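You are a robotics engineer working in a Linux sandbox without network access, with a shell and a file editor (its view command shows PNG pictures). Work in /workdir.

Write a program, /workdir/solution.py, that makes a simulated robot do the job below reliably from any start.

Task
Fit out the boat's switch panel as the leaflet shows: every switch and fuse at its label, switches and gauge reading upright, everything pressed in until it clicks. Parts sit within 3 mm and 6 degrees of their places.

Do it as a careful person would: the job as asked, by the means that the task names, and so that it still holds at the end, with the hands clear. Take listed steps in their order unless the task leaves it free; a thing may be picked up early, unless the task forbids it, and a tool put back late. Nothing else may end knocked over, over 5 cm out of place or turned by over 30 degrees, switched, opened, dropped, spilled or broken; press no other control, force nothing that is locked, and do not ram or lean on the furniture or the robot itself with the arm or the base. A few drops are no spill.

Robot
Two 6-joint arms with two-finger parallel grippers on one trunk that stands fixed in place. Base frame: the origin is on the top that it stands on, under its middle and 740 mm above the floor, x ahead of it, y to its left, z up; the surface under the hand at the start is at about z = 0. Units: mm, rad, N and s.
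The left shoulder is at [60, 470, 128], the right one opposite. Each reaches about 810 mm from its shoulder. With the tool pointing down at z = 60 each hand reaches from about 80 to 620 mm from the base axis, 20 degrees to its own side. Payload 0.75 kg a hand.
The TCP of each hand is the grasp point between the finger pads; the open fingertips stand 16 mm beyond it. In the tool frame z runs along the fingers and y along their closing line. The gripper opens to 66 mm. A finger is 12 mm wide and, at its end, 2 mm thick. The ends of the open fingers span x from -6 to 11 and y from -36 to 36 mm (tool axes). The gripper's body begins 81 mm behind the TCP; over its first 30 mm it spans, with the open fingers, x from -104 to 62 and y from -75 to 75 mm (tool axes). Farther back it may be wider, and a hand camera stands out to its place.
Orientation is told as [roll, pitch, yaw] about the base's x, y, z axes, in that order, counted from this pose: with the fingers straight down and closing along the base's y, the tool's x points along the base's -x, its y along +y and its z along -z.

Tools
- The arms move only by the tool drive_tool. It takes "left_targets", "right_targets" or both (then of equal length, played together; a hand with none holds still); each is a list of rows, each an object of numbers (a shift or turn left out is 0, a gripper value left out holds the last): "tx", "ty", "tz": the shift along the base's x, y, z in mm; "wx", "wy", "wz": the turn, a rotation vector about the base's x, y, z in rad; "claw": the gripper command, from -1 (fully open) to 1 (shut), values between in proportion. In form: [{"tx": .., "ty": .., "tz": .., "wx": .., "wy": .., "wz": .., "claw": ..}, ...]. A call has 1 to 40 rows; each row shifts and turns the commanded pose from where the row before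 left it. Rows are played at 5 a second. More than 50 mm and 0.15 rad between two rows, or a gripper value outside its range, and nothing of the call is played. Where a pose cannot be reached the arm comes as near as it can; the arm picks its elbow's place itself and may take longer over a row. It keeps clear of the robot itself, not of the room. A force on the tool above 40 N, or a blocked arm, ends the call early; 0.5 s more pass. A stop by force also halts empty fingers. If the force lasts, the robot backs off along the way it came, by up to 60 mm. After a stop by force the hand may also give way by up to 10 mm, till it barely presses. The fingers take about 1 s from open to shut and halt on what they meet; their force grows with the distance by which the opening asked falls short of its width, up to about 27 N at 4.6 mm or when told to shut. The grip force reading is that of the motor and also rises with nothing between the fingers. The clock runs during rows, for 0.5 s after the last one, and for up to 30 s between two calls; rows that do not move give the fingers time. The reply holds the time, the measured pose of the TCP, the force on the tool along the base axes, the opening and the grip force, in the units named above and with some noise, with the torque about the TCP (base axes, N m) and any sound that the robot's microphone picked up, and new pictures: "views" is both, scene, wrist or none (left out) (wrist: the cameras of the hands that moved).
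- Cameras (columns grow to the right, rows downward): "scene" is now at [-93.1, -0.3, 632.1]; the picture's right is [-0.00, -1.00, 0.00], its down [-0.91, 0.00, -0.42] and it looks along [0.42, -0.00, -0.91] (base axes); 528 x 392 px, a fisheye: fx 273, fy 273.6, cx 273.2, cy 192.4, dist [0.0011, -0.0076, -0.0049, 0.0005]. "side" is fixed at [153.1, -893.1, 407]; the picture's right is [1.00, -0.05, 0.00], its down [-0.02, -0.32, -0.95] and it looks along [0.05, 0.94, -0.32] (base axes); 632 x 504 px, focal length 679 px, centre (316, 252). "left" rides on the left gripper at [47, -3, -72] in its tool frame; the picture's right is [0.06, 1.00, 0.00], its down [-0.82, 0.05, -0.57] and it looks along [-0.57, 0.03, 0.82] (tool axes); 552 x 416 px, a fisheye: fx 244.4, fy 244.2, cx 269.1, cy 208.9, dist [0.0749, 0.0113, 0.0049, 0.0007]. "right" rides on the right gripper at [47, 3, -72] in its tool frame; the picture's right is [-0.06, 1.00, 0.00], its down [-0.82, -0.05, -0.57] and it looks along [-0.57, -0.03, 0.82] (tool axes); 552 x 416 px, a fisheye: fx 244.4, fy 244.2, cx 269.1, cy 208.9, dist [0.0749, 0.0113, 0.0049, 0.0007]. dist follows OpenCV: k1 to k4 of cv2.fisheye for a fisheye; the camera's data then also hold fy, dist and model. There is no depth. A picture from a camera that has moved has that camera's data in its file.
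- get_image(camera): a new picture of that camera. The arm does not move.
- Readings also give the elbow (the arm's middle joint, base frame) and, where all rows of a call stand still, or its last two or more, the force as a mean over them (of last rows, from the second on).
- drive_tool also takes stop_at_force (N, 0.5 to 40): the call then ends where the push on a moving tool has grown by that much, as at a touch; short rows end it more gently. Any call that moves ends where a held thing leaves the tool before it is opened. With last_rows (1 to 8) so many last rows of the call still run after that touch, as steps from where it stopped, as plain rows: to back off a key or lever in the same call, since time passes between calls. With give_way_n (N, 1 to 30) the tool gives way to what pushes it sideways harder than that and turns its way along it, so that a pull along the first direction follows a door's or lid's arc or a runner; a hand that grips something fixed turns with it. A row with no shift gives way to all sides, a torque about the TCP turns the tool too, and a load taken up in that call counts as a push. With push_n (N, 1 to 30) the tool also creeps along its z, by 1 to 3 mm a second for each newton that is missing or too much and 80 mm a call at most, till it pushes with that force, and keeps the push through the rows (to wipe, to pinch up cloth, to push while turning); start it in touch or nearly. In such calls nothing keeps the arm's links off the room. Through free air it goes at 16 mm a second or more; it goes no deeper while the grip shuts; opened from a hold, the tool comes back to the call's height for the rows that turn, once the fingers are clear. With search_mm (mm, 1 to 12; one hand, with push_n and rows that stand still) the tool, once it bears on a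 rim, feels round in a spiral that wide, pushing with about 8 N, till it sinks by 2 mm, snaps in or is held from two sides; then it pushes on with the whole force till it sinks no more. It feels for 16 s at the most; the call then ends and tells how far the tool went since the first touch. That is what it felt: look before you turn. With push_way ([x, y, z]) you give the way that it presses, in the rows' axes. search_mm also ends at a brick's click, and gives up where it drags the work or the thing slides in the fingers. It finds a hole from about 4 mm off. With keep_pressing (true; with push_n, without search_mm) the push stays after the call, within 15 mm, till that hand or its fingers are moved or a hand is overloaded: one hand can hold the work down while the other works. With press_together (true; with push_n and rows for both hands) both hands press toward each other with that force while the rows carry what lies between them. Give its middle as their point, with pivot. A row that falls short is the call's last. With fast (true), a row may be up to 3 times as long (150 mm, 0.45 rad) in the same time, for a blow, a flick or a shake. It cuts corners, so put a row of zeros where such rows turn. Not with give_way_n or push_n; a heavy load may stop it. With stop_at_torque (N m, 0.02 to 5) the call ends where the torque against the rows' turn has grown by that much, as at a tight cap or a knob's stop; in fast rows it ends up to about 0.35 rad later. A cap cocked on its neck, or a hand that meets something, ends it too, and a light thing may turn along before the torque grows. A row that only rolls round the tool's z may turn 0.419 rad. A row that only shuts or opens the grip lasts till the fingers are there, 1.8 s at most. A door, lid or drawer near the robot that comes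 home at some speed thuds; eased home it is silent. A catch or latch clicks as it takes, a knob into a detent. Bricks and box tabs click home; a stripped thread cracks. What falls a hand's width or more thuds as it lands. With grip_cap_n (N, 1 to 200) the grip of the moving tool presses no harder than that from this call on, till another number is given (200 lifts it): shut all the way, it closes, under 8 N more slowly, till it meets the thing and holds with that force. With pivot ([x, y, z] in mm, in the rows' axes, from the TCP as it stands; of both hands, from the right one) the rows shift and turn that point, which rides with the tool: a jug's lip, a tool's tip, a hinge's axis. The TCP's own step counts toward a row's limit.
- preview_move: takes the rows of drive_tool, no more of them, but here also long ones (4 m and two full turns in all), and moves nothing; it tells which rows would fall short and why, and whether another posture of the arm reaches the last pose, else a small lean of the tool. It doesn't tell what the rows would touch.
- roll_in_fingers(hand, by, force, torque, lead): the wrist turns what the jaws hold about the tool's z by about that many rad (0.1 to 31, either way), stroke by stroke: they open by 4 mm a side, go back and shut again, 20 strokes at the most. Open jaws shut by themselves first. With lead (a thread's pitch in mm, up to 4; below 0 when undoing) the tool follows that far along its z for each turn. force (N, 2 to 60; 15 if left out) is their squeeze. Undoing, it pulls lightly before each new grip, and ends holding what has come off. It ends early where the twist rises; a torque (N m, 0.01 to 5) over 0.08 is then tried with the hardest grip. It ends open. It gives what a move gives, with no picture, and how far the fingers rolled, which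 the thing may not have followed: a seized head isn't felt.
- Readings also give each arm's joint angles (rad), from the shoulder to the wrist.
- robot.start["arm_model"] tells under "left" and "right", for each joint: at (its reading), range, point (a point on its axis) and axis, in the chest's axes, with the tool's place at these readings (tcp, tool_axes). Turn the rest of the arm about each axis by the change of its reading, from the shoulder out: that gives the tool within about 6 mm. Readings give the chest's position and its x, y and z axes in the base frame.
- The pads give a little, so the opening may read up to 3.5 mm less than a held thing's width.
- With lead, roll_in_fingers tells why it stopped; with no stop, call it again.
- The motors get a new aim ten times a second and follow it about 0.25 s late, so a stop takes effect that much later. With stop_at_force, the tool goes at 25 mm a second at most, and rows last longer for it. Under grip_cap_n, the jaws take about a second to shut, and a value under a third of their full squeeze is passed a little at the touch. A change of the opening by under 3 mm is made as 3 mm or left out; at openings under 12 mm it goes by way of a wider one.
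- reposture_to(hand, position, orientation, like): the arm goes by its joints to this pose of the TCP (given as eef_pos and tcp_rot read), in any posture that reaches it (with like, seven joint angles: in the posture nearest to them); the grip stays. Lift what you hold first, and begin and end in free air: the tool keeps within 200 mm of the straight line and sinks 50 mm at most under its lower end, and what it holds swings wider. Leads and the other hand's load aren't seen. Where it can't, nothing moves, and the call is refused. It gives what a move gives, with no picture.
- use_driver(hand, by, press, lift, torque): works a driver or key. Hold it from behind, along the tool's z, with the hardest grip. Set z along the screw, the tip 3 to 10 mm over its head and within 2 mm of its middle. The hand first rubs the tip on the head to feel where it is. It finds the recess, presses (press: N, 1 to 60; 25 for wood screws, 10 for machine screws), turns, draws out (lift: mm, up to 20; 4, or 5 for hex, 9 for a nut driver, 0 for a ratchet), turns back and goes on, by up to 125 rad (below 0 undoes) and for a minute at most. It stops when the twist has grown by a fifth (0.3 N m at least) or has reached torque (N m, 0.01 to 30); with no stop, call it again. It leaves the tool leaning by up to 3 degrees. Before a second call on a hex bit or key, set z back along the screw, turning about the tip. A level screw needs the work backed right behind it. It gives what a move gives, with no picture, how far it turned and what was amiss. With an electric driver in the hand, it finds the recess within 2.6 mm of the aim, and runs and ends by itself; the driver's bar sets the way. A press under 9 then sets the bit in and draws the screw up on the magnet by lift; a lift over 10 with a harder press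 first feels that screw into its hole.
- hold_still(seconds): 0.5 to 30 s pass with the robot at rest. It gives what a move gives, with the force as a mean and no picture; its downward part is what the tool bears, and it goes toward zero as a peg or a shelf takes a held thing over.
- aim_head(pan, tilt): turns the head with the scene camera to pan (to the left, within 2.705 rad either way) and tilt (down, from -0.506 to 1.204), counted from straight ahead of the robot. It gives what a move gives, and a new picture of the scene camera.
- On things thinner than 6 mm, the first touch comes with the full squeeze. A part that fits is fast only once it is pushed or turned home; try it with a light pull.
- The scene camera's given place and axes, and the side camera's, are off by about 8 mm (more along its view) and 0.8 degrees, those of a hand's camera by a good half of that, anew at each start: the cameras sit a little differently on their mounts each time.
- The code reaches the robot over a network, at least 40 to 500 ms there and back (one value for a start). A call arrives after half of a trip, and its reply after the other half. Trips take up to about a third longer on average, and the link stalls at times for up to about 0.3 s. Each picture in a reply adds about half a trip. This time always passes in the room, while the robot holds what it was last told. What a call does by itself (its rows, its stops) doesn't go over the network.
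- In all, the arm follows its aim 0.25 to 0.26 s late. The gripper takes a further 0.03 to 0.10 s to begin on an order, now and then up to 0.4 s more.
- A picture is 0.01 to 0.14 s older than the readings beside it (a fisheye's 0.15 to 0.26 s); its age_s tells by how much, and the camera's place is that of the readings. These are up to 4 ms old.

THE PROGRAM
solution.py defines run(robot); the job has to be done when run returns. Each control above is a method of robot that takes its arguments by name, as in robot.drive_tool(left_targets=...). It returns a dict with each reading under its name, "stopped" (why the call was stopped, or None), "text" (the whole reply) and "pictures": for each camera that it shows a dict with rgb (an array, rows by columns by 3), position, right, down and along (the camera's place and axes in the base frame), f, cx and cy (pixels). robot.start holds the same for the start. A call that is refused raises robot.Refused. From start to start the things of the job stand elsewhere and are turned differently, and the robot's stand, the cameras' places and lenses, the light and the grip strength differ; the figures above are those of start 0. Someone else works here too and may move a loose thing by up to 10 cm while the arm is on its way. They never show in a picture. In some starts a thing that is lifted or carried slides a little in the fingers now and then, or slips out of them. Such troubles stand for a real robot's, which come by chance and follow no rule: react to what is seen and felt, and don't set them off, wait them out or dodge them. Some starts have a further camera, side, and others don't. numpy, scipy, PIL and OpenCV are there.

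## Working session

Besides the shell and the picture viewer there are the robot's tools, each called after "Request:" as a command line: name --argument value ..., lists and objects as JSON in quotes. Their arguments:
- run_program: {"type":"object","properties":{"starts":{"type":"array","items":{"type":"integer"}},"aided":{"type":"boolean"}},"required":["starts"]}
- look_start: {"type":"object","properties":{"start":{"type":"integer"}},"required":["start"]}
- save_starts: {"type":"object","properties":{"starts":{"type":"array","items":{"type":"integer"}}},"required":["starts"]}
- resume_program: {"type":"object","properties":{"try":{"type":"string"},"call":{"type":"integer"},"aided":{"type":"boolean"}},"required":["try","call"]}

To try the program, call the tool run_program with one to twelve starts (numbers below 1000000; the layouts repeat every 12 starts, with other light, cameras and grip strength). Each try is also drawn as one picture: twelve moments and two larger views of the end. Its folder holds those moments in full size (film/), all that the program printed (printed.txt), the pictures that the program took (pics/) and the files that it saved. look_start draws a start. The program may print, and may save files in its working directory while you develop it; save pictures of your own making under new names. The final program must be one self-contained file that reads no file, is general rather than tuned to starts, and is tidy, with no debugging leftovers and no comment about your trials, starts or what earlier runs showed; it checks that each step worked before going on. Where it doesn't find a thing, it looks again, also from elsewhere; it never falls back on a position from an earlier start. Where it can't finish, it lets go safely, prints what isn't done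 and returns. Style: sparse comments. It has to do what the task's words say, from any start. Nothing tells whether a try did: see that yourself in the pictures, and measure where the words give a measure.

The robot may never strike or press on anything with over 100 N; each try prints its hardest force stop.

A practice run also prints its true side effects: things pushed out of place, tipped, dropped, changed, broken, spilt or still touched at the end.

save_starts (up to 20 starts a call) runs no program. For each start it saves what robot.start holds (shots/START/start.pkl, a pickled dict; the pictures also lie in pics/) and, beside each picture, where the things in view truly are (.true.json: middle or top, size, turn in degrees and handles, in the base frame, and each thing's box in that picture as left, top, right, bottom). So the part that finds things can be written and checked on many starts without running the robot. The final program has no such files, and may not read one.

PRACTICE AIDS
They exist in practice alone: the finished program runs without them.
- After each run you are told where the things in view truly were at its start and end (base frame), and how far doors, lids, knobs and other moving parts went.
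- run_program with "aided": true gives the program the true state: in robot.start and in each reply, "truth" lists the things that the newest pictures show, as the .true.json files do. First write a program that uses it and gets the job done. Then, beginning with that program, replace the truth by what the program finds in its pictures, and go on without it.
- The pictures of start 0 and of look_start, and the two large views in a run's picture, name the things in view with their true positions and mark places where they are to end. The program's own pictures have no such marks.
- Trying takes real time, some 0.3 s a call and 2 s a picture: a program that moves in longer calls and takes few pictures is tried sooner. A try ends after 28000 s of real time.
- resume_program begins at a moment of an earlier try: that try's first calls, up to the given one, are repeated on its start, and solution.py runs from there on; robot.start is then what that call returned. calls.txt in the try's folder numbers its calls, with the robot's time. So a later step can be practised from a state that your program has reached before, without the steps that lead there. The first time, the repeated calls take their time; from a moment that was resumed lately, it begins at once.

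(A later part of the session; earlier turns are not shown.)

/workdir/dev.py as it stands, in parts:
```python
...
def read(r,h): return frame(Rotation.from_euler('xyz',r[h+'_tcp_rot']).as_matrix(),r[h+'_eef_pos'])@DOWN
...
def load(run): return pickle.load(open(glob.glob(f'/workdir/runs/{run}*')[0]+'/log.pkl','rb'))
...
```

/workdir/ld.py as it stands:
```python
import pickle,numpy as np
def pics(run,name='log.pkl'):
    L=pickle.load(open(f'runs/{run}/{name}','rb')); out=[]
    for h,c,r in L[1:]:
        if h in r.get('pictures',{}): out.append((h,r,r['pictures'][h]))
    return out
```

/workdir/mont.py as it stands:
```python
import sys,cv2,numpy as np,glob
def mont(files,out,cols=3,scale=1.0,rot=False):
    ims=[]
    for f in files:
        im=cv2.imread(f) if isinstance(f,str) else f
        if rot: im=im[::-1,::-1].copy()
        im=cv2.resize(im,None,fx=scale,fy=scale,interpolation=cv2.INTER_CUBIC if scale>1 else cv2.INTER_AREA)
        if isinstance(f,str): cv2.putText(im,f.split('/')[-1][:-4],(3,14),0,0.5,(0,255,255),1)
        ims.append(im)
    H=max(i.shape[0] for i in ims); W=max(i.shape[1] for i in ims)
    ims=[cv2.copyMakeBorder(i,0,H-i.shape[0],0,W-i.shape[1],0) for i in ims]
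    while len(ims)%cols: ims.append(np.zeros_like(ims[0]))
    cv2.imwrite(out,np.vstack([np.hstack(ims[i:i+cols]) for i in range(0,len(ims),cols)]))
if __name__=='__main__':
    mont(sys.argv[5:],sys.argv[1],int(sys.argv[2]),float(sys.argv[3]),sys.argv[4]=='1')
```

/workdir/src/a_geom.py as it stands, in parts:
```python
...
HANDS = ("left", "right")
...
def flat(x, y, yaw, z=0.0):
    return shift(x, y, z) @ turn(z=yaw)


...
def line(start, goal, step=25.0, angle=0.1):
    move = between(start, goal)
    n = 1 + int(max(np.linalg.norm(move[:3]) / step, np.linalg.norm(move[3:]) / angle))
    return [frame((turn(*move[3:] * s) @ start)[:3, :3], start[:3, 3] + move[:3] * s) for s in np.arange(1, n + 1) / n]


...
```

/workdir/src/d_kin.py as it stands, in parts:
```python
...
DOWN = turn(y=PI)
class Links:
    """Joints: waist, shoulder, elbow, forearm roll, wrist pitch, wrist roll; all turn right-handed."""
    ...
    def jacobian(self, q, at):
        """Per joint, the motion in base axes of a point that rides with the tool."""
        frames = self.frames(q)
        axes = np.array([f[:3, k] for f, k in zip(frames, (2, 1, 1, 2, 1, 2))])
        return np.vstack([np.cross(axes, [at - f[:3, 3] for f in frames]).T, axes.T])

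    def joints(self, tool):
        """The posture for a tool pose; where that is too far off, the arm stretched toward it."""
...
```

Request:
run_program --starts '[204,205,206,207,208,209,210,211,212,213,214,215]'

```text
start 204: the program ran to its end; ended at 1051 s after 585 calls; force stops 0; side effects: none; picture: runs/036_start204/film.png
truly, at the start (base frame, mm): red rocker switch middle [89.0, 114.0, 18.0], turned -53.0 degrees; white rocker switch middle [100.0, 169.0, 18.0], turned -85.0 degrees; blue rocker switch middle [118.0, 238.0, 18.0], turned -56.0 degrees; green rocker switch middle [321.0, 84.0, 18.0], turned -105.0 degrees; yellow rocker switch middle [329.0, 135.0, 18.0], turned -108.0 degrees; orange fuse middle [214.0, -266.0, 17.0], turned -94.0 degrees; purple fuse middle [281.0, -271.0, 17.0], turned -94.0 degrees; red fuse middle [146.0, -262.0, 17.0], turned -94.0 degrees; yellow fuse middle [248.0, -269.0, 17.0], turned -94.0 degrees; blue fuse middle [180.0, -264.0, 17.0], turned -94.0 degrees; volt gauge middle [164.0, -344.0, 17.0], turned -104.0 degrees; power outlet middle [223.0, -339.0, 20.0], turned -101.0 degrees; rubber dust cap middle [336.0, -349.0, 12.0], turned -66.0 degrees; fuse stand middle [214.0, -266.0, 7.0], turned -4.0 degrees; switch panel leaflet middle [488.0, -34.0, 133.0], turned -96.0 degrees
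truly, at the end (base frame, mm): red rocker switch middle [225.0, 72.0, 46.0], turned -90.0 degrees; white rocker switch middle [225.0, 30.0, 46.0], turned -90.0 degrees; blue rocker switch middle [225.0, -12.0, 46.0], turned -90.0 degrees; green rocker switch middle [225.0, -54.0, 46.0], turned -90.0 degrees; yellow rocker switch middle [225.0, -96.0, 46.0], turned -90.0 degrees; orange fuse middle [183.0, 72.0, 59.0], turned -90.0 degrees; purple fuse middle [183.0, 30.0, 59.0], turned -90.0 degrees; red fuse middle [183.0, -12.0, 59.0], turned -90.0 degrees; yellow fuse middle [183.0, -54.0, 59.0], turned -91.0 degrees; blue fuse middle [183.0, -96.0, 60.0], turned -90.0 degrees; volt gauge middle [244.0, -148.0, 41.0], turned -90.0 degrees; power outlet middle [186.0, -148.0, 38.0], turned -58.0 degrees; rubber dust cap middle [186.0, -148.0, 61.0], turned 113.0 degrees; fuse stand middle [218.0, -267.0, 7.0], turned -3.0 degrees; motor rotor middle [235.0, -840.0, 50.0], turned -80.0 degrees
The panel is fitted out.

start 205: the program ran to its end; ended at 952 s after 638 calls; force stops 0; side effects: none; picture: runs/036_start205/film.png
truly, at the start (base frame, mm): red rocker switch middle [134.0, 267.0, 18.0], turned -124.0 degrees; white rocker switch middle [40.0, 123.0, 18.0], turned -74.0 degrees; blue rocker switch middle [241.0, 224.0, 18.0], turned -105.0 degrees; green rocker switch middle [215.0, 166.0, 18.0], turned -108.0 degrees; yellow rocker switch middle [316.0, 211.0, 18.0], turned -112.0 degrees; orange fuse middle [197.0, -246.0, 17.0], turned -96.0 degrees; purple fuse middle [265.0, -253.0, 17.0], turned -96.0 degrees; red fuse middle [129.0, -239.0, 17.0], turned -96.0 degrees; yellow fuse middle [231.0, -250.0,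 17.0], turned -96.0 degrees; blue fuse middle [163.0, -243.0, 17.0], turned -96.0 degrees; volt gauge middle [46.0, -306.0, 17.0], turned -98.0 degrees; power outlet middle [162.0, -354.0, 20.0], turned -84.0 degrees; rubber dust cap middle [246.0, -346.0, 12.0], turned -97.0 degrees; fuse stand middle [197.0, -246.0, 7.0], turned -6.0 degrees; switch panel leaflet middle [486.0, -136.0, 133.0], turned -74.0 degrees
truly, at the end (base frame, mm): red rocker switch middle [225.0, 72.0, 46.0], turned -90.0 degrees; white rocker switch middle [225.0, 30.0, 46.0], turned -90.0 degrees; blue rocker switch middle [225.0, -12.0, 46.0], turned -90.0 degrees; green rocker switch middle [225.0, -54.0, 46.0], turned -90.0 degrees; yellow rocker switch middle [225.0, -96.0, 46.0], turned -90.0 degrees; orange fuse middle [183.0, 72.0, 59.0], turned -90.0 degrees; purple fuse middle [183.0, 30.0, 59.0], turned -89.0 degrees; red fuse middle [183.0, -12.0, 59.0], turned -90.0 degrees; yellow fuse middle [183.0, -54.0, 59.0], turned -90.0 degrees; blue fuse middle [183.0, -96.0, 59.0], turned -89.0 degrees; volt gauge middle [244.0, -148.0, 41.0], turned -90.0 degrees; power outlet middle [186.0, -148.0, 38.0], turned 64.0 degrees; rubber dust cap middle [186.0, -148.0, 61.0], turned -110.0 degrees; fuse stand middle [199.0, -245.0, 7.0], turned -5.0 degrees; switch panel leaflet middle [486.0, -136.0, 133.0], turned -74.0 degrees; motor rotor middle [235.0, -840.0, 50.0], turned -80.0 degrees
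The panel is fitted out.

start 206: the program ran to its end; ended at 1082 s after 644 calls; force stops 0; side effects: none; picture: runs/036_start206/film.png
truly, at the start (base frame, mm): red rocker switch middle [162.0, 300.0, 18.0], turned -124.0 degrees; white rocker switch middle [90.0, 181.0, 18.0], turned -69.0 degrees; blue rocker switch middle [169.0, 203.0, 18.0], turned -62.0 degrees; green rocker switch middle [357.0, 109.0, 18.0], turned -88.0 degrees; yellow rocker switch middle [300.0, 186.0, 18.0], turned -94.0 degrees; orange fuse middle [347.0, -171.0, 17.0], turned -76.0 degrees; purple fuse middle [413.0, -155.0, 17.0], turned -76.0 degrees; red fuse middle [281.0, -188.0, 17.0], turned -76.0 degrees; yellow fuse middle [380.0, -163.0, 17.0], turned -76.0 degrees; blue fuse middle [314.0, -180.0, 17.0], turned -76.0 degrees; volt gauge middle [195.0, -316.0, 17.0], turned -107.0 degrees; power outlet middle [174.0, -234.0, 20.0], turned -122.0 degrees; rubber dust cap middle [437.0, -301.0, 12.0], turned -60.0 degrees; fuse stand middle [347.0, -172.0, 7.0], turned 14.0 degrees; switch panel leaflet middle [601.0, 56.0, 133.0], turned -93.0 degrees
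truly, at the end (base frame, mm): red rocker switch middle [275.0, 122.0, 46.0], turned -90.0 degrees; white rocker switch middle [275.0, 80.0, 46.0], turned -90.0 degrees; blue rocker switch middle [275.0, 38.0, 46.0], turned -90.0 degrees; green rocker switch middle [275.0, -4.0, 46.0], turned -90.0 degrees; yellow rocker switch middle [275.0, -46.0, 46.0], turned -90.0 degrees; orange fuse middle [233.0, 122.0, 59.0], turned -90.0 degrees; purple fuse middle [233.0, 80.0, 59.0], turned -90.0 degrees; red fuse middle [233.0, 38.0, 59.0], turned -90.0 degrees; yellow fuse middle [233.0, -4.0, 59.0], turned -90.0 degrees; blue fuse middle [233.0, -46.0, 59.0], turned -89.0 degrees; volt gauge middle [294.0, -98.0, 41.0], turned -90.0 degrees; power outlet middle [236.0, -98.0, 38.0], turned 89.0 degrees; rubber dust cap middle [236.0, -98.0, 61.0], turned 90.0 degrees; fuse stand middle [353.0, -170.0, 7.0], turned 15.0 degrees; motor rotor middle [285.0, -790.0, 50.0], turned -80.0 degrees; rotor holder middle [285.0, -820.0, 10.0], turned -90.0 degrees
The panel is fitted out.

start 207: the program ran to its end; ended at 916 s after 571 calls; force stops 0; side effects: none; picture: runs/036_start207/film.png
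truly, at the start (base frame, mm): red rocker switch middle [35.0, 196.0, 18.0], turned -93.0 degrees; white rocker switch middle [-3.0, 147.0, 18.0], turned -69.0 degrees; blue rocker switch middle [143.0, 278.0, 18.0], turned -93.0 degrees; green rocker switch middle [118.0, 223.0, 18.0], turned -86.0 degrees; yellow rocker switch middle [273.0, 130.0, 18.0], turned -113.0 degrees; orange fuse middle [189.0, -191.0, 17.0], turned -93.0 degrees; purple fuse middle [257.0, -194.0, 17.0], turned -93.0 degrees; red fuse middle [121.0, -188.0, 17.0], turned -93.0 degrees; yellow fuse middle [223.0, -192.0, 17.0], turned -93.0 degrees; blue fuse middle [155.0, -189.0, 17.0], turned -93.0 degrees; volt gauge middle [46.0, -222.0, 17.0], turned -58.0 degrees; power outlet middle [100.0, -312.0, 20.0], turned -78.0 degrees; rubber dust cap middle [260.0, -280.0, 12.0], turned -87.0 degrees; switch panel leaflet middle [467.0, -39.0, 133.0], turned -90.0 degrees; fuse stand middle [189.0, -191.0, 7.0], turned -3.0 degrees
truly, at the end (base frame, mm): red rocker switch middle [175.0, 122.0, 46.0], turned -90.0 degrees; white rocker switch middle [175.0, 80.0, 46.0], turned -90.0 degrees; blue rocker switch middle [175.0, 38.0, 46.0], turned -90.0 degrees; green rocker switch middle [175.0, -4.0, 46.0], turned -90.0 degrees; yellow rocker switch middle [175.0, -46.0, 46.0], turned -90.0 degrees; orange fuse middle [133.0, 122.0, 59.0], turned -90.0 degrees; purple fuse middle [133.0, 80.0, 59.0], turned -90.0 degrees; red fuse middle [133.0, 38.0, 59.0], turned -90.0 degrees; yellow fuse middle [133.0, -4.0, 59.0], turned -90.0 degrees; blue fuse middle [133.0, -46.0, 59.0], turned -90.0 degrees; volt gauge middle [194.0, -98.0, 41.0], turned -90.0 degrees; power outlet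 middle [136.0, -98.0, 38.0], turned 71.0 degrees; rubber dust cap middle [136.0, -98.0, 61.0], turned 108.0 degrees; fuse stand middle [189.0, -191.0, 7.0], turned -3.0 degrees; motor rotor middle [185.0, -790.0, 50.0], turned -80.0 degrees; rotor holder middle [185.0, -820.0, 10.0], turned -90.0 degrees
The panel is fitted out.

start 208: the program ran to its end; ended at 1092 s after 645 calls; force stops 0; side effects: none; picture: runs/036_start208/film.png
truly, at the start (base frame, mm): red rocker switch middle [62.0, 230.0, 18.0], turned -123.0 degrees; white rocker switch middle [73.0, 99.0, 18.0], turned -129.0 degrees; blue rocker switch middle [301.0, 117.0, 18.0], turned -80.0 degrees; green rocker switch middle [204.0, 139.0, 18.0], turned -85.0 degrees; yellow rocker switch middle [384.0, 163.0, 18.0], turned -98.0 degrees; orange fuse middle [275.0, -236.0, 17.0], turned -93.0 degrees; purple fuse middle [343.0, -239.0, 17.0], turned -93.0 degrees; red fuse middle [207.0, -232.0, 17.0], turned -93.0 degrees; yellow fuse middle [309.0, -237.0, 17.0], turned -93.0 degrees; blue fuse middle [241.0, -234.0, 17.0], turned -93.0 degrees; volt gauge middle [42.0, -247.0, 17.0], turned -49.0 degrees; power outlet middle [156.0, -345.0, 17.0], turned -51.0 degrees; rubber dust cap middle [415.0, -318.0, 12.0], turned -99.0 degrees; switch panel leaflet middle [545.0, 29.0, 133.0], turned -96.0 degrees; fuse stand middle [275.0, -236.0, 7.0], turned -3.0 degrees
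truly, at the end (base frame, mm): red rocker switch middle [225.0, 72.0, 46.0], turned -90.0 degrees; white rocker switch middle [225.0, 30.0, 46.0], turned -90.0 degrees; blue rocker switch middle [225.0, -12.0, 46.0], turned -90.0 degrees; green rocker switch middle [225.0, -54.0, 46.0], turned -90.0 degrees; yellow rocker switch middle [225.0, -96.0, 46.0], turned -90.0 degrees; orange fuse middle [183.0, 72.0, 59.0], turned -90.0 degrees; purple fuse middle [183.0, 30.0, 59.0], turned -90.0 degrees; red fuse middle [183.0, -12.0, 59.0], turned -90.0 degrees; yellow fuse middle [183.0, -54.0, 59.0], turned -90.0 degrees; blue fuse middle [183.0, -96.0, 59.0], turned -90.0 degrees; volt gauge middle [244.0, -148.0, 41.0], turned -90.0 degrees; power outlet middle [186.0, -148.0, 38.0], turned -4.0 degrees; rubber dust cap middle [186.0, -148.0, 61.0], turned 97.0 degrees; fuse stand middle [276.0, -236.0, 7.0], turned -2.0 degrees; motor rotor middle [235.0, -840.0, 50.0], turned -80.0 degrees
The panel is fitted out.

start 209: the program ran to its end; ended at 1014 s after 612 calls; force stops 0; side effects: none; picture: runs/036_start209/film.png
truly, at the start (base frame, mm): red rocker switch middle [47.0, 262.0, 18.0], turned -85.0 degrees; white rocker switch middle [0.0, 216.0, 18.0], turned -99.0 degrees; blue rocker switch middle [156.0, 317.0, 18.0], turned -88.0 degrees; green rocker switch middle [118.0, 211.0, 18.0], turned -113.0 degrees; yellow rocker switch middle [304.0, 216.0, 18.0], turned -74.0 degrees; orange fuse middle [158.0, -201.0, 17.0], turned -90.0 degrees; purple fuse middle [226.0, -201.0, 17.0], turned -90.0 degrees; red fuse middle [90.0, -201.0, 17.0], turned -90.0 degrees; yellow fuse middle [192.0, -201.0, 17.0],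 turned -90.0 degrees; blue fuse middle [124.0, -201.0, 17.0], turned -90.0 degrees; volt gauge middle [-6.0, -164.0, 17.0], turned -116.0 degrees; power outlet middle [84.0, -320.0, 20.0], turned -96.0 degrees; rubber dust cap middle [204.0, -306.0, 12.0], turned -117.0 degrees; switch panel leaflet middle [448.0, -77.0, 133.0], turned -80.0 degrees; fuse stand middle [158.0, -201.0, 7.0], turned 0.0 degrees
truly, at the end (base frame, mm): red rocker switch middle [175.0, 122.0, 46.0], turned -90.0 degrees; white rocker switch middle [175.0, 80.0, 46.0], turned -90.0 degrees; blue rocker switch middle [175.0, 38.0, 46.0], turned -90.0 degrees; green rocker switch middle [175.0, -4.0, 46.0], turned -90.0 degrees; yellow rocker switch middle [175.0, -46.0, 46.0], turned -90.0 degrees; orange fuse middle [133.0, 122.0, 59.0], turned -90.0 degrees; purple fuse middle [133.0, 80.0, 59.0], turned -90.0 degrees; red fuse middle [133.0, 38.0, 59.0], turned -90.0 degrees; yellow fuse middle [133.0, -4.0, 59.0], turned -90.0 degrees; blue fuse middle [133.0, -46.0, 59.0], turned -90.0 degrees; volt gauge middle [194.0, -98.0, 41.0], turned -91.0 degrees; power outlet middle [136.0, -98.0, 38.0], turned 87.0 degrees; rubber dust cap middle [136.0, -98.0, 61.0], turned 111.0 degrees; fuse stand middle [158.0, -199.0, 7.0], turned 0.0 degrees; motor rotor middle [185.0, -790.0, 50.0], turned -80.0 degrees; switch panel leaflet middle [448.0, -77.0, 133.0], turned -80.0 degrees
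The panel is fitted out.

start 210: the program ran to its end; ended at 1040 s after 663 calls; force stops 0; side effects: none; picture: runs/036_start210/film.png
truly, at the start (base frame, mm): red rocker switch middle [291.0, -181.0, 18.0], turned 69.0 degrees; white rocker switch middle [214.0, -262.0, 18.0], turned 69.0 degrees; blue rocker switch middle [67.0, -305.0, 18.0], turned 83.0 degrees; green rocker switch middle [220.0, -199.0, 18.0], turned 110.0 degrees; yellow rocker switch middle [3.0, -138.0, 18.0], turned 111.0 degrees; orange fuse middle [221.0, 201.0, 17.0], turned 82.0 degrees; purple fuse middle [154.0, 210.0, 17.0], turned 82.0 degrees; red fuse middle [289.0, 192.0, 17.0], turned 82.0 degrees; yellow fuse middle [188.0, 206.0, 17.0], turned 82.0 degrees; blue fuse middle [255.0, 196.0, 17.0], turned 82.0 degrees; volt gauge middle [78.0, 225.0, 17.0], turned 135.0 degrees; power outlet middle [163.0, 285.0, 20.0], turned 61.0 degrees; rubber dust cap middle [10.0, 252.0, 12.0], turned 60.0 degrees; fuse stand middle [221.0, 201.0, 7.0], turned 172.0 degrees
truly, at the end (base frame, mm): red rocker switch middle [125.0, -122.0, 46.0], turned 90.0 degrees; white rocker switch middle [125.0, -80.0, 46.0], turned 90.0 degrees; blue rocker switch middle [125.0, -38.0, 46.0], turned 90.0 degrees; green rocker switch middle [125.0, 4.0, 46.0], turned 91.0 degrees; yellow rocker switch middle [125.0, 46.0, 46.0], turned 90.0 degrees; orange fuse middle [167.0, -122.0, 59.0], turned 90.0 degrees; purple fuse middle [167.0, -80.0, 59.0], turned 90.0 degrees; red fuse middle [167.0, -38.0, 59.0], turned 91.0 degrees; yellow fuse middle [167.0, 4.0, 59.0], turned 90.0 degrees; blue fuse middle [167.0, 46.0, 59.0], turned 91.0 degrees; volt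 gauge middle [106.0, 98.0, 41.0], turned 90.0 degrees; power outlet middle [164.0, 98.0, 38.0], turned 47.0 degrees; rubber dust cap middle [164.0, 98.0, 61.0], turned -164.0 degrees; fuse stand middle [223.0, 199.0, 7.0], turned 172.0 degrees; motor rotor middle [115.0, 790.0, 50.0], turned 100.0 degrees
The panel is fitted out.

start 211: the program ran to its end; ended at 1140 s after 620 calls; force stops 0; side effects: none; picture: runs/036_start211/film.png
truly, at the start (base frame, mm): red rocker switch middle [43.0, 233.0, 18.0], turned -108.0 degrees; white rocker switch middle [134.0, 162.0, 18.0], turned -94.0 degrees; blue rocker switch middle [320.0, 93.0, 18.0], turned -101.0 degrees; green rocker switch middle [319.0, 40.0, 18.0], turned -55.0 degrees; yellow rocker switch middle [261.0, 218.0, 18.0], turned -79.0 degrees; orange fuse middle [210.0, -258.0, 17.0], turned -85.0 degrees; purple fuse middle [278.0, -252.0, 17.0], turned -85.0 degrees; red fuse middle [142.0, -263.0, 17.0], turned -85.0 degrees; yellow fuse middle [244.0, -255.0, 17.0], turned -85.0 degrees; blue fuse middle [176.0, -260.0, 17.0], turned -85.0 degrees; volt gauge middle [54.0, -236.0, 17.0], turned -112.0 degrees; power outlet middle [210.0, -326.0, 20.0], turned -84.0 degrees; rubber dust cap middle [275.0, -386.0, 12.0], turned -98.0 degrees; fuse stand middle [210.0, -258.0, 7.0], turned 5.0 degrees; switch panel leaflet middle [504.0, -169.0, 133.0], turned -103.0 degrees
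truly, at the end (base frame, mm): red rocker switch middle [225.0, 72.0, 46.0], turned -90.0 degrees; white rocker switch middle [225.0, 30.0, 46.0], turned -90.0 degrees; blue rocker switch middle [225.0, -12.0, 46.0], turned -90.0 degrees; green rocker switch middle [225.0, -54.0, 46.0], turned -90.0 degrees; yellow rocker switch middle [225.0, -96.0, 46.0], turned -90.0 degrees; orange fuse middle [183.0, 72.0, 59.0], turned -90.0 degrees; purple fuse middle [183.0, 30.0, 59.0], turned -90.0 degrees; red fuse middle [183.0, -12.0, 59.0], turned -91.0 degrees; yellow fuse middle [183.0, -54.0, 59.0], turned -91.0 degrees; blue fuse middle [183.0, -96.0, 59.0], turned -90.0 degrees; volt gauge middle [244.0, -148.0, 41.0], turned -91.0 degrees; power outlet middle [186.0, -148.0, 38.0], turned 46.0 degrees; rubber dust cap middle [186.0, -148.0, 61.0], turned -39.0 degrees; fuse stand middle [212.0, -255.0, 7.0], turned 4.0 degrees; switch panel leaflet middle [504.0, -169.0, 133.0], turned -103.0 degrees; motor rotor middle [235.0, -840.0, 50.0], turned -80.0 degrees
The panel is fitted out.

start 212: the program ran to its end; ended at 1153 s after 664 calls; force stops 0; side effects: none; picture: runs/036_start212/film.png
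truly, at the start (base frame, mm): red rocker switch middle [24.0, 207.0, 18.0], turned -68.0 degrees; white rocker switch middle [23.0, 146.0, 18.0], turned -94.0 degrees; blue rocker switch middle [107.0, 245.0, 18.0], turned -109.0 degrees; green rocker switch middle [185.0, 216.0, 18.0], turned -108.0 degrees; yellow rocker switch middle [294.0, 97.0, 18.0], turned -57.0 degrees; orange fuse middle [207.0, -195.0, 17.0], turned -99.0 degrees; purple fuse middle [274.0, -206.0, 17.0], turned -99.0 degrees; red fuse middle [140.0, -184.0, 17.0], turned -99.0 degrees; yellow fuse middle [240.0, -200.0, 17.0], turned -99.0 degrees; blue fuse middle [173.0, -189.0, 17.0], turned -99.0 degrees; volt gauge middle [61.0, -169.0, 17.0], turned -70.0 degrees; power outlet middle [54.0, -269.0, 20.0], turned -62.0 degrees; rubber dust cap middle [136.0, -333.0, 12.0], turned -95.0 degrees; switch panel leaflet middle [497.0, -37.0, 133.0], turned -97.0 degrees; fuse stand middle [207.0, -195.0, 7.0], turned -9.0 degrees
truly, at the end (base frame, mm): red rocker switch middle [175.0, 122.0, 46.0], turned -90.0 degrees; white rocker switch middle [175.0, 80.0, 46.0], turned -90.0 degrees; blue rocker switch middle [175.0, 38.0, 46.0], turned -90.0 degrees; green rocker switch middle [175.0, -4.0, 46.0], turned -90.0 degrees; yellow rocker switch middle [175.0, -46.0, 46.0], turned -90.0 degrees; orange fuse middle [133.0, 122.0, 59.0], turned -90.0 degrees; purple fuse middle [133.0, 80.0, 59.0], turned -91.0 degrees; red fuse middle [133.0, 38.0, 59.0], turned -90.0 degrees; yellow fuse middle [133.0, -4.0, 59.0], turned -90.0 degrees; blue fuse middle [133.0, -46.0, 59.0], turned -90.0 degrees; volt gauge middle [194.0, -98.0, 41.0], turned -90.0 degrees; power outlet middle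 [136.0, -98.0, 38.0], turned 88.0 degrees; rubber dust cap middle [136.0, -98.0, 61.0], turned 88.0 degrees; fuse stand middle [207.0, -195.0, 7.0], turned -9.0 degrees; motor rotor middle [185.0, -790.0, 50.0], turned -80.0 degrees; rotor holder middle [185.0, -820.0, 10.0], turned -90.0 degrees
The panel is fitted out.

start 213: the program ran to its end; ended at 47 s after 82 calls; force stops 0; side effects: none; picture: runs/036_start213/film.png
truly, at the start (base frame, mm): red rocker switch middle [190.0, -283.0, 18.0], turned 91.0 degrees; white rocker switch middle [305.0, -112.0, 18.0], turned 109.0 degrees; blue rocker switch middle [180.0, -233.0, 18.0], turned 122.0 degrees; green rocker switch middle [229.0, -107.0, 18.0], turned 103.0 degrees; yellow rocker switch middle [87.0, -226.0, 18.0], turned 63.0 degrees; orange fuse middle [174.0, 188.0, 17.0], turned 96.0 degrees; purple fuse middle [106.0, 181.0, 17.0], turned 96.0 degrees; red fuse middle [241.0, 196.0, 17.0], turned 96.0 degrees; yellow fuse middle [140.0, 185.0, 17.0], turned 96.0 degrees; blue fuse middle [208.0, 192.0, 17.0], turned 96.0 degrees; volt gauge middle [200.0, 267.0, 17.0], turned 64.0 degrees; power outlet middle [-5.0, 226.0, 20.0], turned 124.0 degrees; rubber dust cap middle [85.0, 267.0, 12.0], turned 70.0 degrees; fuse stand middle [174.0, 188.0, 7.0], turned -174.0 degrees
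truly, at the end (base frame, mm): red rocker switch middle [190.0, -283.0, 18.0], turned 91.0 degrees; white rocker switch middle [305.0, -112.0, 18.0], turned 109.0 degrees; blue rocker switch middle [180.0, -233.0, 18.0], turned 122.0 degrees; green rocker switch middle [229.0, -107.0, 18.0], turned 103.0 degrees; yellow rocker switch middle [87.0, -226.0, 18.0], turned 63.0 degrees; orange fuse middle [174.0, 188.0, 17.0], turned 96.0 degrees; purple fuse middle [106.0, 181.0, 17.0], turned 96.0 degrees; red fuse middle [241.0, 196.0, 17.0], turned 96.0 degrees; yellow fuse middle [140.0, 185.0, 17.0], turned 96.0 degrees; blue fuse middle [208.0, 192.0, 17.0], turned 96.0 degrees; volt gauge middle [200.0, 267.0, 17.0], turned 64.0 degrees; power outlet middle [-5.0, 226.0, 20.0], turned 124.0 degrees; rubber dust cap middle [85.0, 267.0, 12.0], turned 70.0 degrees; fuse stand middle [174.0, 188.0, 7.0], turned -174.0 degrees; motor rotor middle [115.0, 790.0, 50.0], turned 100.0 degrees
Stopped: there is no clear way for the right arm.
While withdrawing: there is no clear way for the right arm.
While withdrawing: there is no clear way for the right arm.
While withdrawing: there is no clear way for the right arm.
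Not fitted: red switch, white switch, blue switch, green switch, yellow switch, orange fuse, purple fuse, red fuse, yellow fuse, blue fuse, gauge, outlet, dust cap.

start 214: the program ran to its end; ended at 920 s after 555 calls; force stops 0; side effects: none; picture: runs/036_start214/film.png
truly, at the start (base frame, mm): red rocker switch middle [69.0, 167.0, 18.0], turned -110.0 degrees; white rocker switch middle [175.0, 201.0, 18.0], turned -71.0 degrees; blue rocker switch middle [300.0, 232.0, 18.0], turned -90.0 degrees; green rocker switch middle [244.0, 152.0, 18.0], turned -60.0 degrees; yellow rocker switch middle [312.0, 129.0, 18.0], turned -121.0 degrees; orange fuse middle [143.0, -234.0, 17.0], turned -99.0 degrees; purple fuse middle [210.0, -244.0, 17.0], turned -99.0 degrees; red fuse middle [76.0, -223.0, 17.0], turned -99.0 degrees; yellow fuse middle [177.0, -239.0, 17.0], turned -99.0 degrees; blue fuse middle [109.0, -228.0, 17.0], turned -99.0 degrees; volt gauge middle [173.0, -336.0, 17.0], turned -75.0 degrees; power outlet middle [299.0, -260.0, 20.0], turned -114.0 degrees; rubber dust cap middle [312.0, -347.0, 12.0], turned -104.0 degrees; fuse stand middle [143.0, -234.0, 7.0], turned -9.0 degrees; switch panel leaflet middle [513.0, -105.0, 133.0], turned -79.0 degrees
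truly, at the end (base frame, mm): red rocker switch middle [225.0, 72.0, 46.0], turned -90.0 degrees; white rocker switch middle [225.0, 30.0, 46.0], turned -90.0 degrees; blue rocker switch middle [225.0, -12.0, 46.0], turned -90.0 degrees; green rocker switch middle [225.0, -54.0, 46.0], turned -90.0 degrees; yellow rocker switch middle [225.0, -96.0, 46.0], turned -90.0 degrees; purple fuse middle [183.0, 30.0, 59.0], turned -90.0 degrees; red fuse middle [183.0, -12.0, 59.0], turned -90.0 degrees; yellow fuse middle [183.0, -54.0, 59.0], turned -90.0 degrees; blue fuse middle [183.0, -96.0, 59.0], turned -90.0 degrees; volt gauge middle [244.0, -148.0, 41.0], turned -90.0 degrees; power outlet middle [186.0, -148.0, 38.0], turned 96.0 degrees; rubber dust cap middle [186.0, -148.0, 61.0], turned 1.0 degrees; fuse stand middle [145.0, -234.0, 7.0], turned -9.0 degrees; switch panel leaflet middle [513.0, -105.0, 133.0], turned -79.0 degrees; motor rotor middle [235.0, -840.0, 50.0], turned -80.0 degrees
The panel is fitted out.

start 215: the program ran to its end; ended at 973 s after 625 calls; force stops 0; side effects: none; picture: runs/036_start215/film.png
truly, at the start (base frame, mm): red rocker switch middle [49.0, 226.0, 18.0], turned -94.0 degrees; white rocker switch middle [162.0, 168.0, 18.0], turned -107.0 degrees; blue rocker switch middle [308.0, 226.0, 18.0], turned -124.0 degrees; green rocker switch middle [320.0, 76.0, 18.0], turned -89.0 degrees; yellow rocker switch middle [407.0, 134.0, 18.0], turned -85.0 degrees; orange fuse middle [217.0, -239.0, 17.0], turned -95.0 degrees; purple fuse middle [285.0, -246.0, 17.0], turned -95.0 degrees; red fuse middle [150.0, -233.0, 17.0], turned -95.0 degrees; yellow fuse middle [251.0, -242.0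, 17.0], turned -95.0 degrees; blue fuse middle [184.0, -236.0, 17.0], turned -95.0 degrees; volt gauge middle [131.0, -325.0, 17.0], turned -65.0 degrees; power outlet middle [210.0, -378.0, 20.0], turned -95.0 degrees; rubber dust cap middle [322.0, -307.0, 12.0], turned -106.0 degrees; switch panel leaflet middle [510.0, -170.0, 133.0], turned -104.0 degrees; fuse stand middle [217.0, -239.0, 7.0], turned -5.0 degrees
truly, at the end (base frame, mm): red rocker switch middle [225.0, 72.0, 46.0], turned -90.0 degrees; white rocker switch middle [225.0, 30.0, 46.0], turned -90.0 degrees; blue rocker switch middle [225.0, -12.0, 46.0], turned -90.0 degrees; green rocker switch middle [225.0, -54.0, 46.0], turned -90.0 degrees; yellow rocker switch middle [225.0, -96.0, 46.0], turned -90.0 degrees; orange fuse middle [183.0, 72.0, 59.0], turned -90.0 degrees; purple fuse middle [183.0, 30.0, 59.0], turned -90.0 degrees; red fuse middle [183.0, -12.0, 59.0], turned -90.0 degrees; yellow fuse middle [183.0, -54.0, 59.0], turned -91.0 degrees; blue fuse middle [183.0, -96.0, 59.0], turned -90.0 degrees; volt gauge middle [244.0, -148.0, 41.0], turned -90.0 degrees; power outlet middle [186.0, -148.0, 38.0], turned 130.0 degrees; rubber dust cap middle [186.0, -148.0, 61.0], turned -122.0 degrees; fuse stand middle [219.0, -239.0, 7.0], turned -4.0 degrees; switch panel leaflet middle [510.0, -170.0, 133.0], turned -104.0 degrees; motor rotor middle [235.0, -840.0, 50.0], turned -80.0 degrees
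The panel is fitted out.
```

View /workdir/runs/036_start213/film.png

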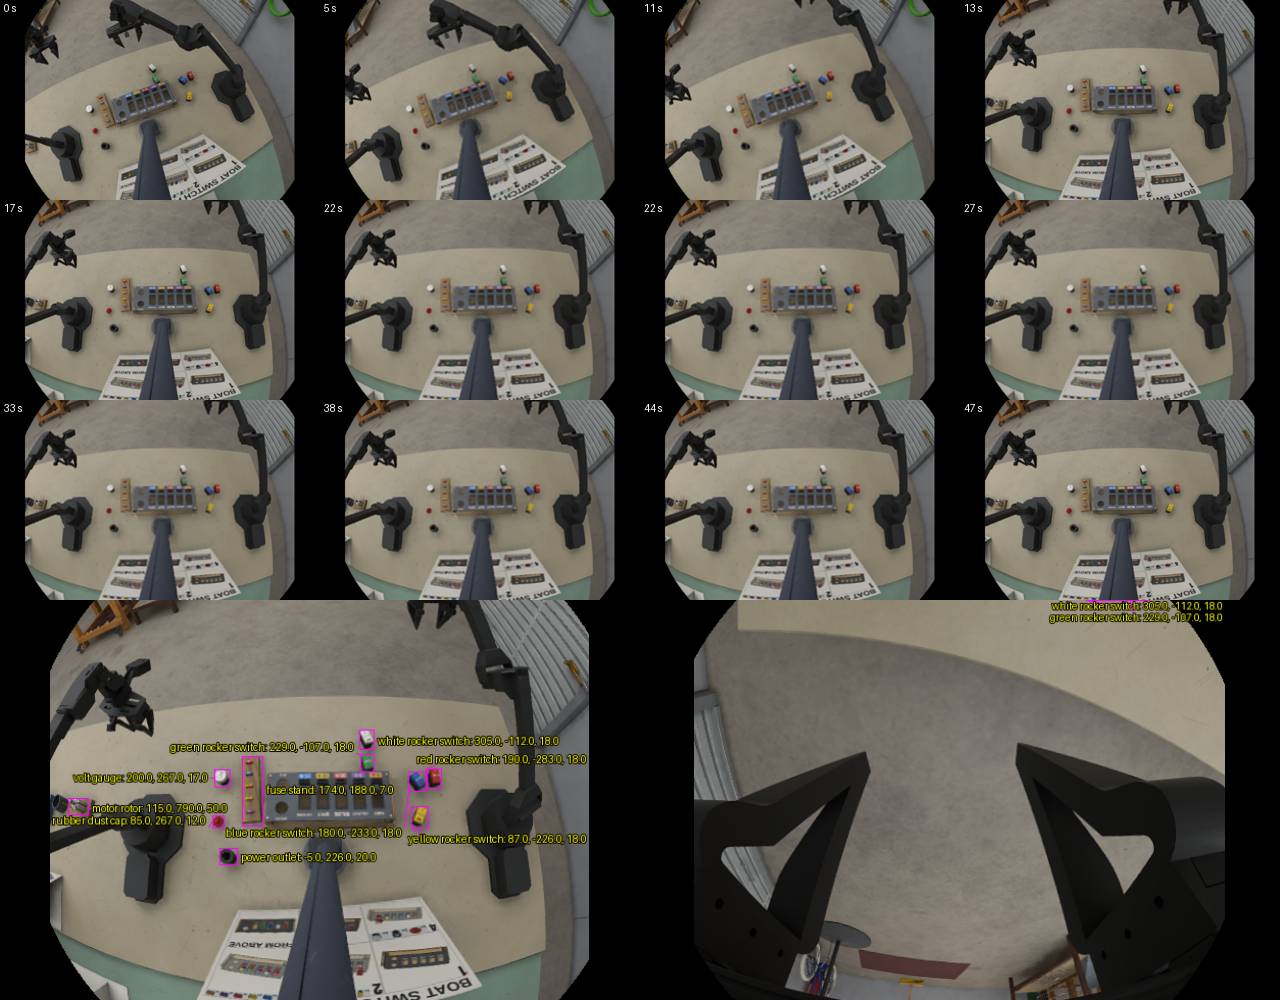

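```bash
cd /workdir && ls runs/036_start213 runs/036_start213/pics; cut -c1-200 runs/036_start213/calls.txt | head -90; grep -c Trying runs/036*/printed.txt
```

```text
runs/036_start213:
calls.txt
film
film.png
pics
printed.txt
solution.py

runs/036_start213/pics:
000_left.json
000_left.png
000_right.json
000_right.png
000_scene.json
000_scene.png
000_side.json
000_side.png
003_left.json
003_left.png
005_right.json
005_right.png
007_scene.json
007_scene.png
008_scene.json
008_scene.png
1 1.1 s reposture_to
2 2.1 s reposture_to
3 5.3 s drive_tool
4 11.1 s drive_tool
5 13.0 s aim_head
6 16.6 s aim_head
7 18.1 s preview_move
8 18.4 s preview_move
9 18.8 s preview_move
10 19.1 s preview_move
11 19.5 s preview_move
12 19.8 s preview_move
13 20.1 s preview_move
14 20.5 s preview_move
15 20.8 s preview_move
16 21.2 s preview_move
17 21.5 s preview_move
18 21.9 s preview_move
19 22.2 s preview_move
20 22.6 s preview_move
21 22.9 s preview_move
22 23.2 s preview_move
23 23.6 s preview_move
24 23.9 s preview_move
25 24.3 s preview_move
26 25.5 s drive_tool
27 25.9 s preview_move
28 26.2 s preview_move
29 26.5 s preview_move
30 26.9 s preview_move
31 27.2 s preview_move
32 27.6 s preview_move
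33 27.9 s preview_move
34 28.3 s preview_move
35 28.6 s preview_move
36 28.9 s preview_move
37 29.3 s preview_move
38 29.6 s preview_move
39 30.0 s preview_move
40 30.3 s preview_move
41 30.7 s preview_move
42 31.0 s preview_move
43 31.4 s preview_move
44 31.8 s preview_move
45 33.0 s drive_tool
46 33.4 s preview_move
47 33.7 s preview_move
48 34.0 s preview_move
49 34.4 s preview_move
50 34.8 s preview_move
51 35.1 s preview_move
52 35.4 s preview_move
53 35.8 s preview_move
54 36.1 s preview_move
55 36.5 s preview_move
56 36.8 s preview_move
57 37.1 s preview_move
58 37.5 s preview_move
59 37.8 s preview_move
60 38.1 s preview_move
61 38.5 s preview_move
62 38.8 s preview_move
63 39.1 s preview_move
64 40.4 s drive_tool
65 40.8 s preview_move
66 41.1 s preview_move
67 41.4 s preview_move
68 41.8 s preview_move
69 42.1 s preview_move
70 42.5 s preview_move
71 42.8 s preview_move
72 43.1 s preview_move
73 43.5 s preview_move
74 43.9 s preview_move
75 44.2 s preview_move
76 44.6 s preview_move
77 44.9 s preview_move
78 45.3 s preview_move
79 45.7 s preview_move
80 46.0 s preview_move
81 46.3 s preview_move
82 46.7 s preview_move
runs/036_start204/printed.txt:0
runs/036_start205/printed.txt:0
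runs/036_start206/printed.txt:0
runs/036_start207/printed.txt:0
runs/036_start208/printed.txt:0
runs/036_start209/printed.txt:0
runs/036_start210/printed.txt:0
runs/036_start211/printed.txt:0
runs/036_start212/printed.txt:0
runs/036_start213/printed.txt:0
runs/036_start214/printed.txt:0
runs/036_start215/printed.txt:0
```

Request:
save_starts --starts '[213]'

```text
shots/213: start.pkl, pics/000_scene.true.json, pics/000_right.true.json, pics/000_left.true.json, pics/000_side.true.json
```

```bash
cd /workdir && cat runs/036_start213/pics/005_right.json | head -c 900; echo; cat runs/036_start213/pics/000_right.json | head -c 600
```

```text
{"position": [478.4, -276.3, 329.3], "right": [-0.2093, 0.9779, -0.0002], "down": [0.7882, 0.1688, 0.5917], "along": [0.5787, 0.1237, -0.8061], "f": 244.4, "cx": 269.1, "cy": 208.9, "fy": 244.2, "dist": [0.0749, 0.0113, 0.0049, 0.0007], "model": "fisheye", "age_s": 0.221}
{"position": [307.0, -26.3, 282.6], "right": [0.0551, 0.9977, -0.0397], "down": [0.8329, -0.0239, 0.5529], "along": [0.5506, -0.0636, -0.8323], "f": 244.4, "cx": 269.1, "cy": 208.9, "fy": 244.2, "dist": [0.0749, 0.0113, 0.0049, 0.0007], "model": "fisheye", "age_s": 0.207}
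```

```bash
cd /workdir && export OMP_NUM_THREADS=1 && cat > t_st.py <<'EOF'
from dev import *
import os
for s in sorted(map(int,os.listdir('shots'))):
    S=pickle.load(open(f'shots/{s}/start.pkl','rb')); o=[]
    for h in HANDS:
        L=Links(S,h); R=read(S,h); q=np.delete(S[h+'_joint angles'],2); side=np.sign(L.shoulder[1])
        home=flat(250,430*side,-0.3*side,200)@DOWN
        Q=np.array([L.joints(p) for p in [R]+line(R,home)])
        o.append('%s %s q %s dIK %.2f step %.2f'%(h[0],R[:3,3].round(),q,np.abs(L.joints(R)-q).max(),np.abs(np.diff(Q,axis=0)).max()))
    if s in (213,9,21,33,6,0) or 'x' in sys.argv: print(s,' | '.join(o))
print(L.limits.T, L.joints(home))
EOF
python3 t_st.py
```

```text
0 l [289.   2. 226.] q [1.11 0.76 0.39 0.   2.01 1.11] dIK 2.23 step 0.35 | r [ 336. -355.  289.] q [ 0.39 -0.17  1.56 -0.    1.77  0.39] dIK 0.00 step 0.12
6 l [346. 234. 249.] q [0.69 0.05 1.44 0.   1.67 0.69] dIK 1.38 step 0.12 | r [285. -48. 266.] q [1.08 0.52 0.68 0.   1.96 1.07] dIK 0.00 step 0.23
9 l [335. 250. 263.] q [ 0.67 -0.01  1.47  0.    1.7   0.67] dIK 1.35 step 0.12 | r [288. -19. 227.] q [1.1  0.62 0.65 0.   1.89 1.1 ] dIK 0.00 step 0.24
21 l [308. 284. 331.] q [ 0.64 -0.1   1.34  0.    1.92  0.64] dIK 1.29 step 0.12 | r [351. -43. 227.] q [0.97 0.72 0.48 0.   1.97 0.97] dIK 0.01 step 0.31
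33 l [352. 290. 261.] q [ 0.55 -0.04  1.51  0.    1.69  0.55] dIK 1.10 step 0.11 | r [285. -45. 262.] q [1.08 0.53 0.68 0.   1.95 1.08] dIK 0.00 step 0.23
213 l [385. 331. 278.] q [ 0.41  0.    1.4  -0.    1.76  0.4 ] dIK 0.81 step 0.12 | r [353. -31. 209.] q [0.98 0.9  0.18 0.   2.11 0.98] dIK 0.01 step 0.52
[[-3.05 -1.82  0.03 -3.05 -1.83 -3.05]
 [ 3.05  1.22  3.11  3.05  2.2   3.05]] [ 0.21 -0.55  2.17  0.    1.52 -0.09]
```

```bash
cd /workdir && export OMP_NUM_THREADS=1 && python3 - <<'EOF'
from dev import *
S=pickle.load(open('shots/213/start.pkl','rb'))
for h in HANDS:
    L=Links(S,h); m=S['arm_model'][h]; R=read(S,h)
    print(h,'crank',L.crank,L.upper,L.fore,L.hand,'at',m['at']); print(np.array(m['range']).T)
    print(np.array(m['axis'])); print('mine',L.joints(R)); print(L.jacobian(L.joints(R),np.zeros(3))[3:].T)
# the left arm's joint readings against my angles, from a trace with large rolls
EOF
grep -n "joint angles\|signs\|mirror" src_032/*.py | head
```

```text
left crank 0.19591090987215545 305.9194338383882 300.0662926754687 199.8274505667327 at [0.40422, 0.00279, 0.0, 1.3994, -0.0014, 1.75598, 0.40125]
[[-3.05 -1.82  0.    0.03 -3.05 -1.83 -3.05]
 [ 3.05  1.22  0.    3.11  3.05  2.2   3.05]]
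[[ 0.    0.   -1.  ]
 [ 0.39  0.92  0.  ]
 [ 0.    0.    0.  ]
 [ 0.39  0.92  0.  ]
 [-0.91  0.39 -0.17]
 [ 0.39  0.92  0.  ]
 [ 0.01 -0.01  1.  ]]
mine [-0.4   0.    1.4   0.    1.75 -0.4 ]
[[ 0.    0.    1.  ]
 [ 0.39  0.92  0.  ]
 [ 0.39  0.92  0.  ]
 [ 0.91 -0.39  0.17]
 [ 0.39  0.92  0.  ]
 [-0.01  0.01 -1.  ]]
right crank 0.19579705389072244 305.85980448564993 299.994033273997 199.72428495303225 at [0.98175, 0.89919, 0.0, 0.18343, 0.00244, 2.10661, 0.97721]
[[-3.05 -1.82  0.    0.03 -3.05 -1.83 -3.05]
 [ 3.05  1.22  0.    3.11  3.05  2.2   3.05]]
[[ 0.    0.    1.  ]
 [-0.83  0.56  0.  ]
 [ 0.    0.    0.  ]
 [-0.83  0.56  0.  ]
 [ 0.49  0.73  0.47]
 [-0.83  0.55  0.  ]
 [-0.03 -0.04 -1.  ]]
mine [0.98 0.89 0.2  0.   2.1  0.98]
[[ 0.    0.    1.  ]
 [-0.83  0.56  0.  ]
 [-0.83  0.56  0.  ]
 [ 0.49  0.74  0.46]
 [-0.83  0.55  0.  ]
 [-0.03 -0.04 -1.  ]]
src_032/b_vision.py:94:        signs = np.repeat([[1, 1], [-1, 1], [-1, -1], [1, -1]], 4, 0)
src_032/b_vision.py:95:        xy = signs * (x / 2 - corner, y / 2 - corner) + corner * np.c_[np.cos(angles), np.sin(angles)]
src_032/e_arm.py:40:        q += np.clip(np.delete(reply[self.hand + "_joint angles"], 2) - q, -0.004, 0.004) / 2
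src_032/e_arm.py:63:        """Plays commanded joint angles as rows. Returns the picture if one is asked for."""
src_032/h_find.py:13:    got, signs = features(real) - features(ground), []
src_032/h_find.py:20:        signs.append((2 * match - 1) * np.clip(size / 0.25 - 1 if dark else size / 0.1 - 0.7, 0, 1))
src_032/h_find.py:21:    return np.max(signs, 0)
src_032/h_find.py:171:        self.signs = [(free * evidence(real, ground, colour)).astype(np.float32) for colour in (thing.colour, DARK)]
src_032/h_find.py:184:        sums = sum(cv2.matchTemplate(sign, (kinds == k).astype(np.float32), cv2.TM_CCORR) for k, sign in enumerate(self.signs))
src_032/h_find.py:195:            score += weight * self.signs[k][visible & (kinds == k)].sum()
```

Request:
save_starts --starts '[300,301,302,303,304,305,306,307,308,309,310,311,312,313,314,315,316,317,318,319]'

```text
shots/300: start.pkl, pics/000_scene.true.json, pics/000_right.true.json, pics/000_left.true.json, pics/000_side.true.json
shots/301: start.pkl, pics/000_scene.true.json, pics/000_right.true.json, pics/000_left.true.json, pics/000_side.true.json
shots/302: start.pkl, pics/000_scene.true.json, pics/000_right.true.json, pics/000_left.true.json, pics/000_side.true.json
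shots/303: start.pkl, pics/000_scene.true.json, pics/000_right.true.json, pics/000_left.true.json, pics/000_side.true.json
shots/304: start.pkl, pics/000_scene.true.json, pics/000_right.true.json, pics/000_left.true.json, pics/000_side.true.json
shots/305: start.pkl, pics/000_scene.true.json, pics/000_right.true.json, pics/000_left.true.json, pics/000_side.true.json
shots/306: start.pkl, pics/000_scene.true.json, pics/000_right.true.json, pics/000_left.true.json, pics/000_side.true.json
shots/307: start.pkl, pics/000_scene.true.json, pics/000_right.true.json, pics/000_left.true.json, pics/000_side.true.json
shots/308: start.pkl, pics/000_scene.true.json, pics/000_right.true.json, pics/000_left.true.json, pics/000_side.true.json
shots/309: start.pkl, pics/000_scene.true.json, pics/000_right.true.json, pics/000_left.true.json, pics/000_side.true.json
shots/310: start.pkl, pics/000_scene.true.json, pics/000_right.true.json, pics/000_left.true.json, pics/000_side.true.json
shots/311: start.pkl, pics/000_scene.true.json, pics/000_right.true.json, pics/000_left.true.json, pics/000_side.true.json
shots/312: start.pkl, pics/000_scene.true.json, pics/000_right.true.json, pics/000_left.true.json, pics/000_side.true.json
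shots/313: start.pkl, pics/000_scene.true.json, pics/000_right.true.json, pics/000_left.true.json, pics/000_side.true.json
shots/314: start.pkl, pics/000_scene.true.json, pics/000_right.true.json, pics/000_left.true.json, pics/000_side.true.json
shots/315: start.pkl, pics/000_scene.true.json, pics/000_right.true.json, pics/000_left.true.json, pics/000_side.true.json
shots/316: start.pkl, pics/000_scene.true.json, pics/000_right.true.json, pics/000_left.true.json, pics/000_side.true.json
shots/317: start.pkl, pics/000_scene.true.json, pics/000_right.true.json, pics/000_left.true.json, pics/000_side.true.json
shots/318: start.pkl, pics/000_scene.true.json, pics/000_right.true.json, pics/000_left.true.json, pics/000_side.true.json
shots/319: start.pkl, pics/000_scene.true.json, pics/000_right.true.json, pics/000_left.true.json, pics/000_side.true.json
```

Request:
save_starts --starts '[320,321,322,323,324,325,326,327,328,329,330,331,332,333,334,335,336,337,338,339]'

```text
shots/320: start.pkl, pics/000_scene.true.json, pics/000_right.true.json, pics/000_left.true.json, pics/000_side.true.json
shots/321: start.pkl, pics/000_scene.true.json, pics/000_right.true.json, pics/000_left.true.json, pics/000_side.true.json
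shots/322: start.pkl, pics/000_scene.true.json, pics/000_right.true.json, pics/000_left.true.json, pics/000_side.true.json
shots/323: start.pkl, pics/000_scene.true.json, pics/000_right.true.json, pics/000_left.true.json, pics/000_side.true.json
shots/324: start.pkl, pics/000_scene.true.json, pics/000_right.true.json, pics/000_left.true.json, pics/000_side.true.json
shots/325: start.pkl, pics/000_scene.true.json, pics/000_right.true.json, pics/000_left.true.json, pics/000_side.true.json
shots/326: start.pkl, pics/000_scene.true.json, pics/000_right.true.json, pics/000_left.true.json, pics/000_side.true.json
shots/327: start.pkl, pics/000_scene.true.json, pics/000_right.true.json, pics/000_left.true.json, pics/000_side.true.json
shots/328: start.pkl, pics/000_scene.true.json, pics/000_right.true.json, pics/000_left.true.json, pics/000_side.true.json
shots/329: start.pkl, pics/000_scene.true.json, pics/000_right.true.json, pics/000_left.true.json, pics/000_side.true.json
shots/330: start.pkl, pics/000_scene.true.json, pics/000_right.true.json, pics/000_left.true.json, pics/000_side.true.json
shots/331: start.pkl, pics/000_scene.true.json, pics/000_right.true.json, pics/000_left.true.json, pics/000_side.true.json
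shots/332: start.pkl, pics/000_scene.true.json, pics/000_right.true.json, pics/000_left.true.json, pics/000_side.true.json
shots/333: start.pkl, pics/000_scene.true.json, pics/000_right.true.json, pics/000_left.true.json, pics/000_side.true.json
shots/334: start.pkl, pics/000_scene.true.json, pics/000_right.true.json, pics/000_left.true.json, pics/000_side.true.json
shots/335: start.pkl, pics/000_scene.true.json, pics/000_right.true.json, pics/000_left.true.json, pics/000_side.true.json
shots/336: start.pkl, pics/000_scene.true.json, pics/000_right.true.json, pics/000_left.true.json, pics/000_side.true.json
shots/337: start.pkl, pics/000_scene.true.json, pics/000_right.true.json, pics/000_left.true.json, pics/000_side.true.json
shots/338: start.pkl, pics/000_scene.true.json, pics/000_right.true.json, pics/000_left.true.json, pics/000_side.true.json
shots/339: start.pkl, pics/000_scene.true.json, pics/000_right.true.json, pics/000_left.true.json, pics/000_side.true.json
```

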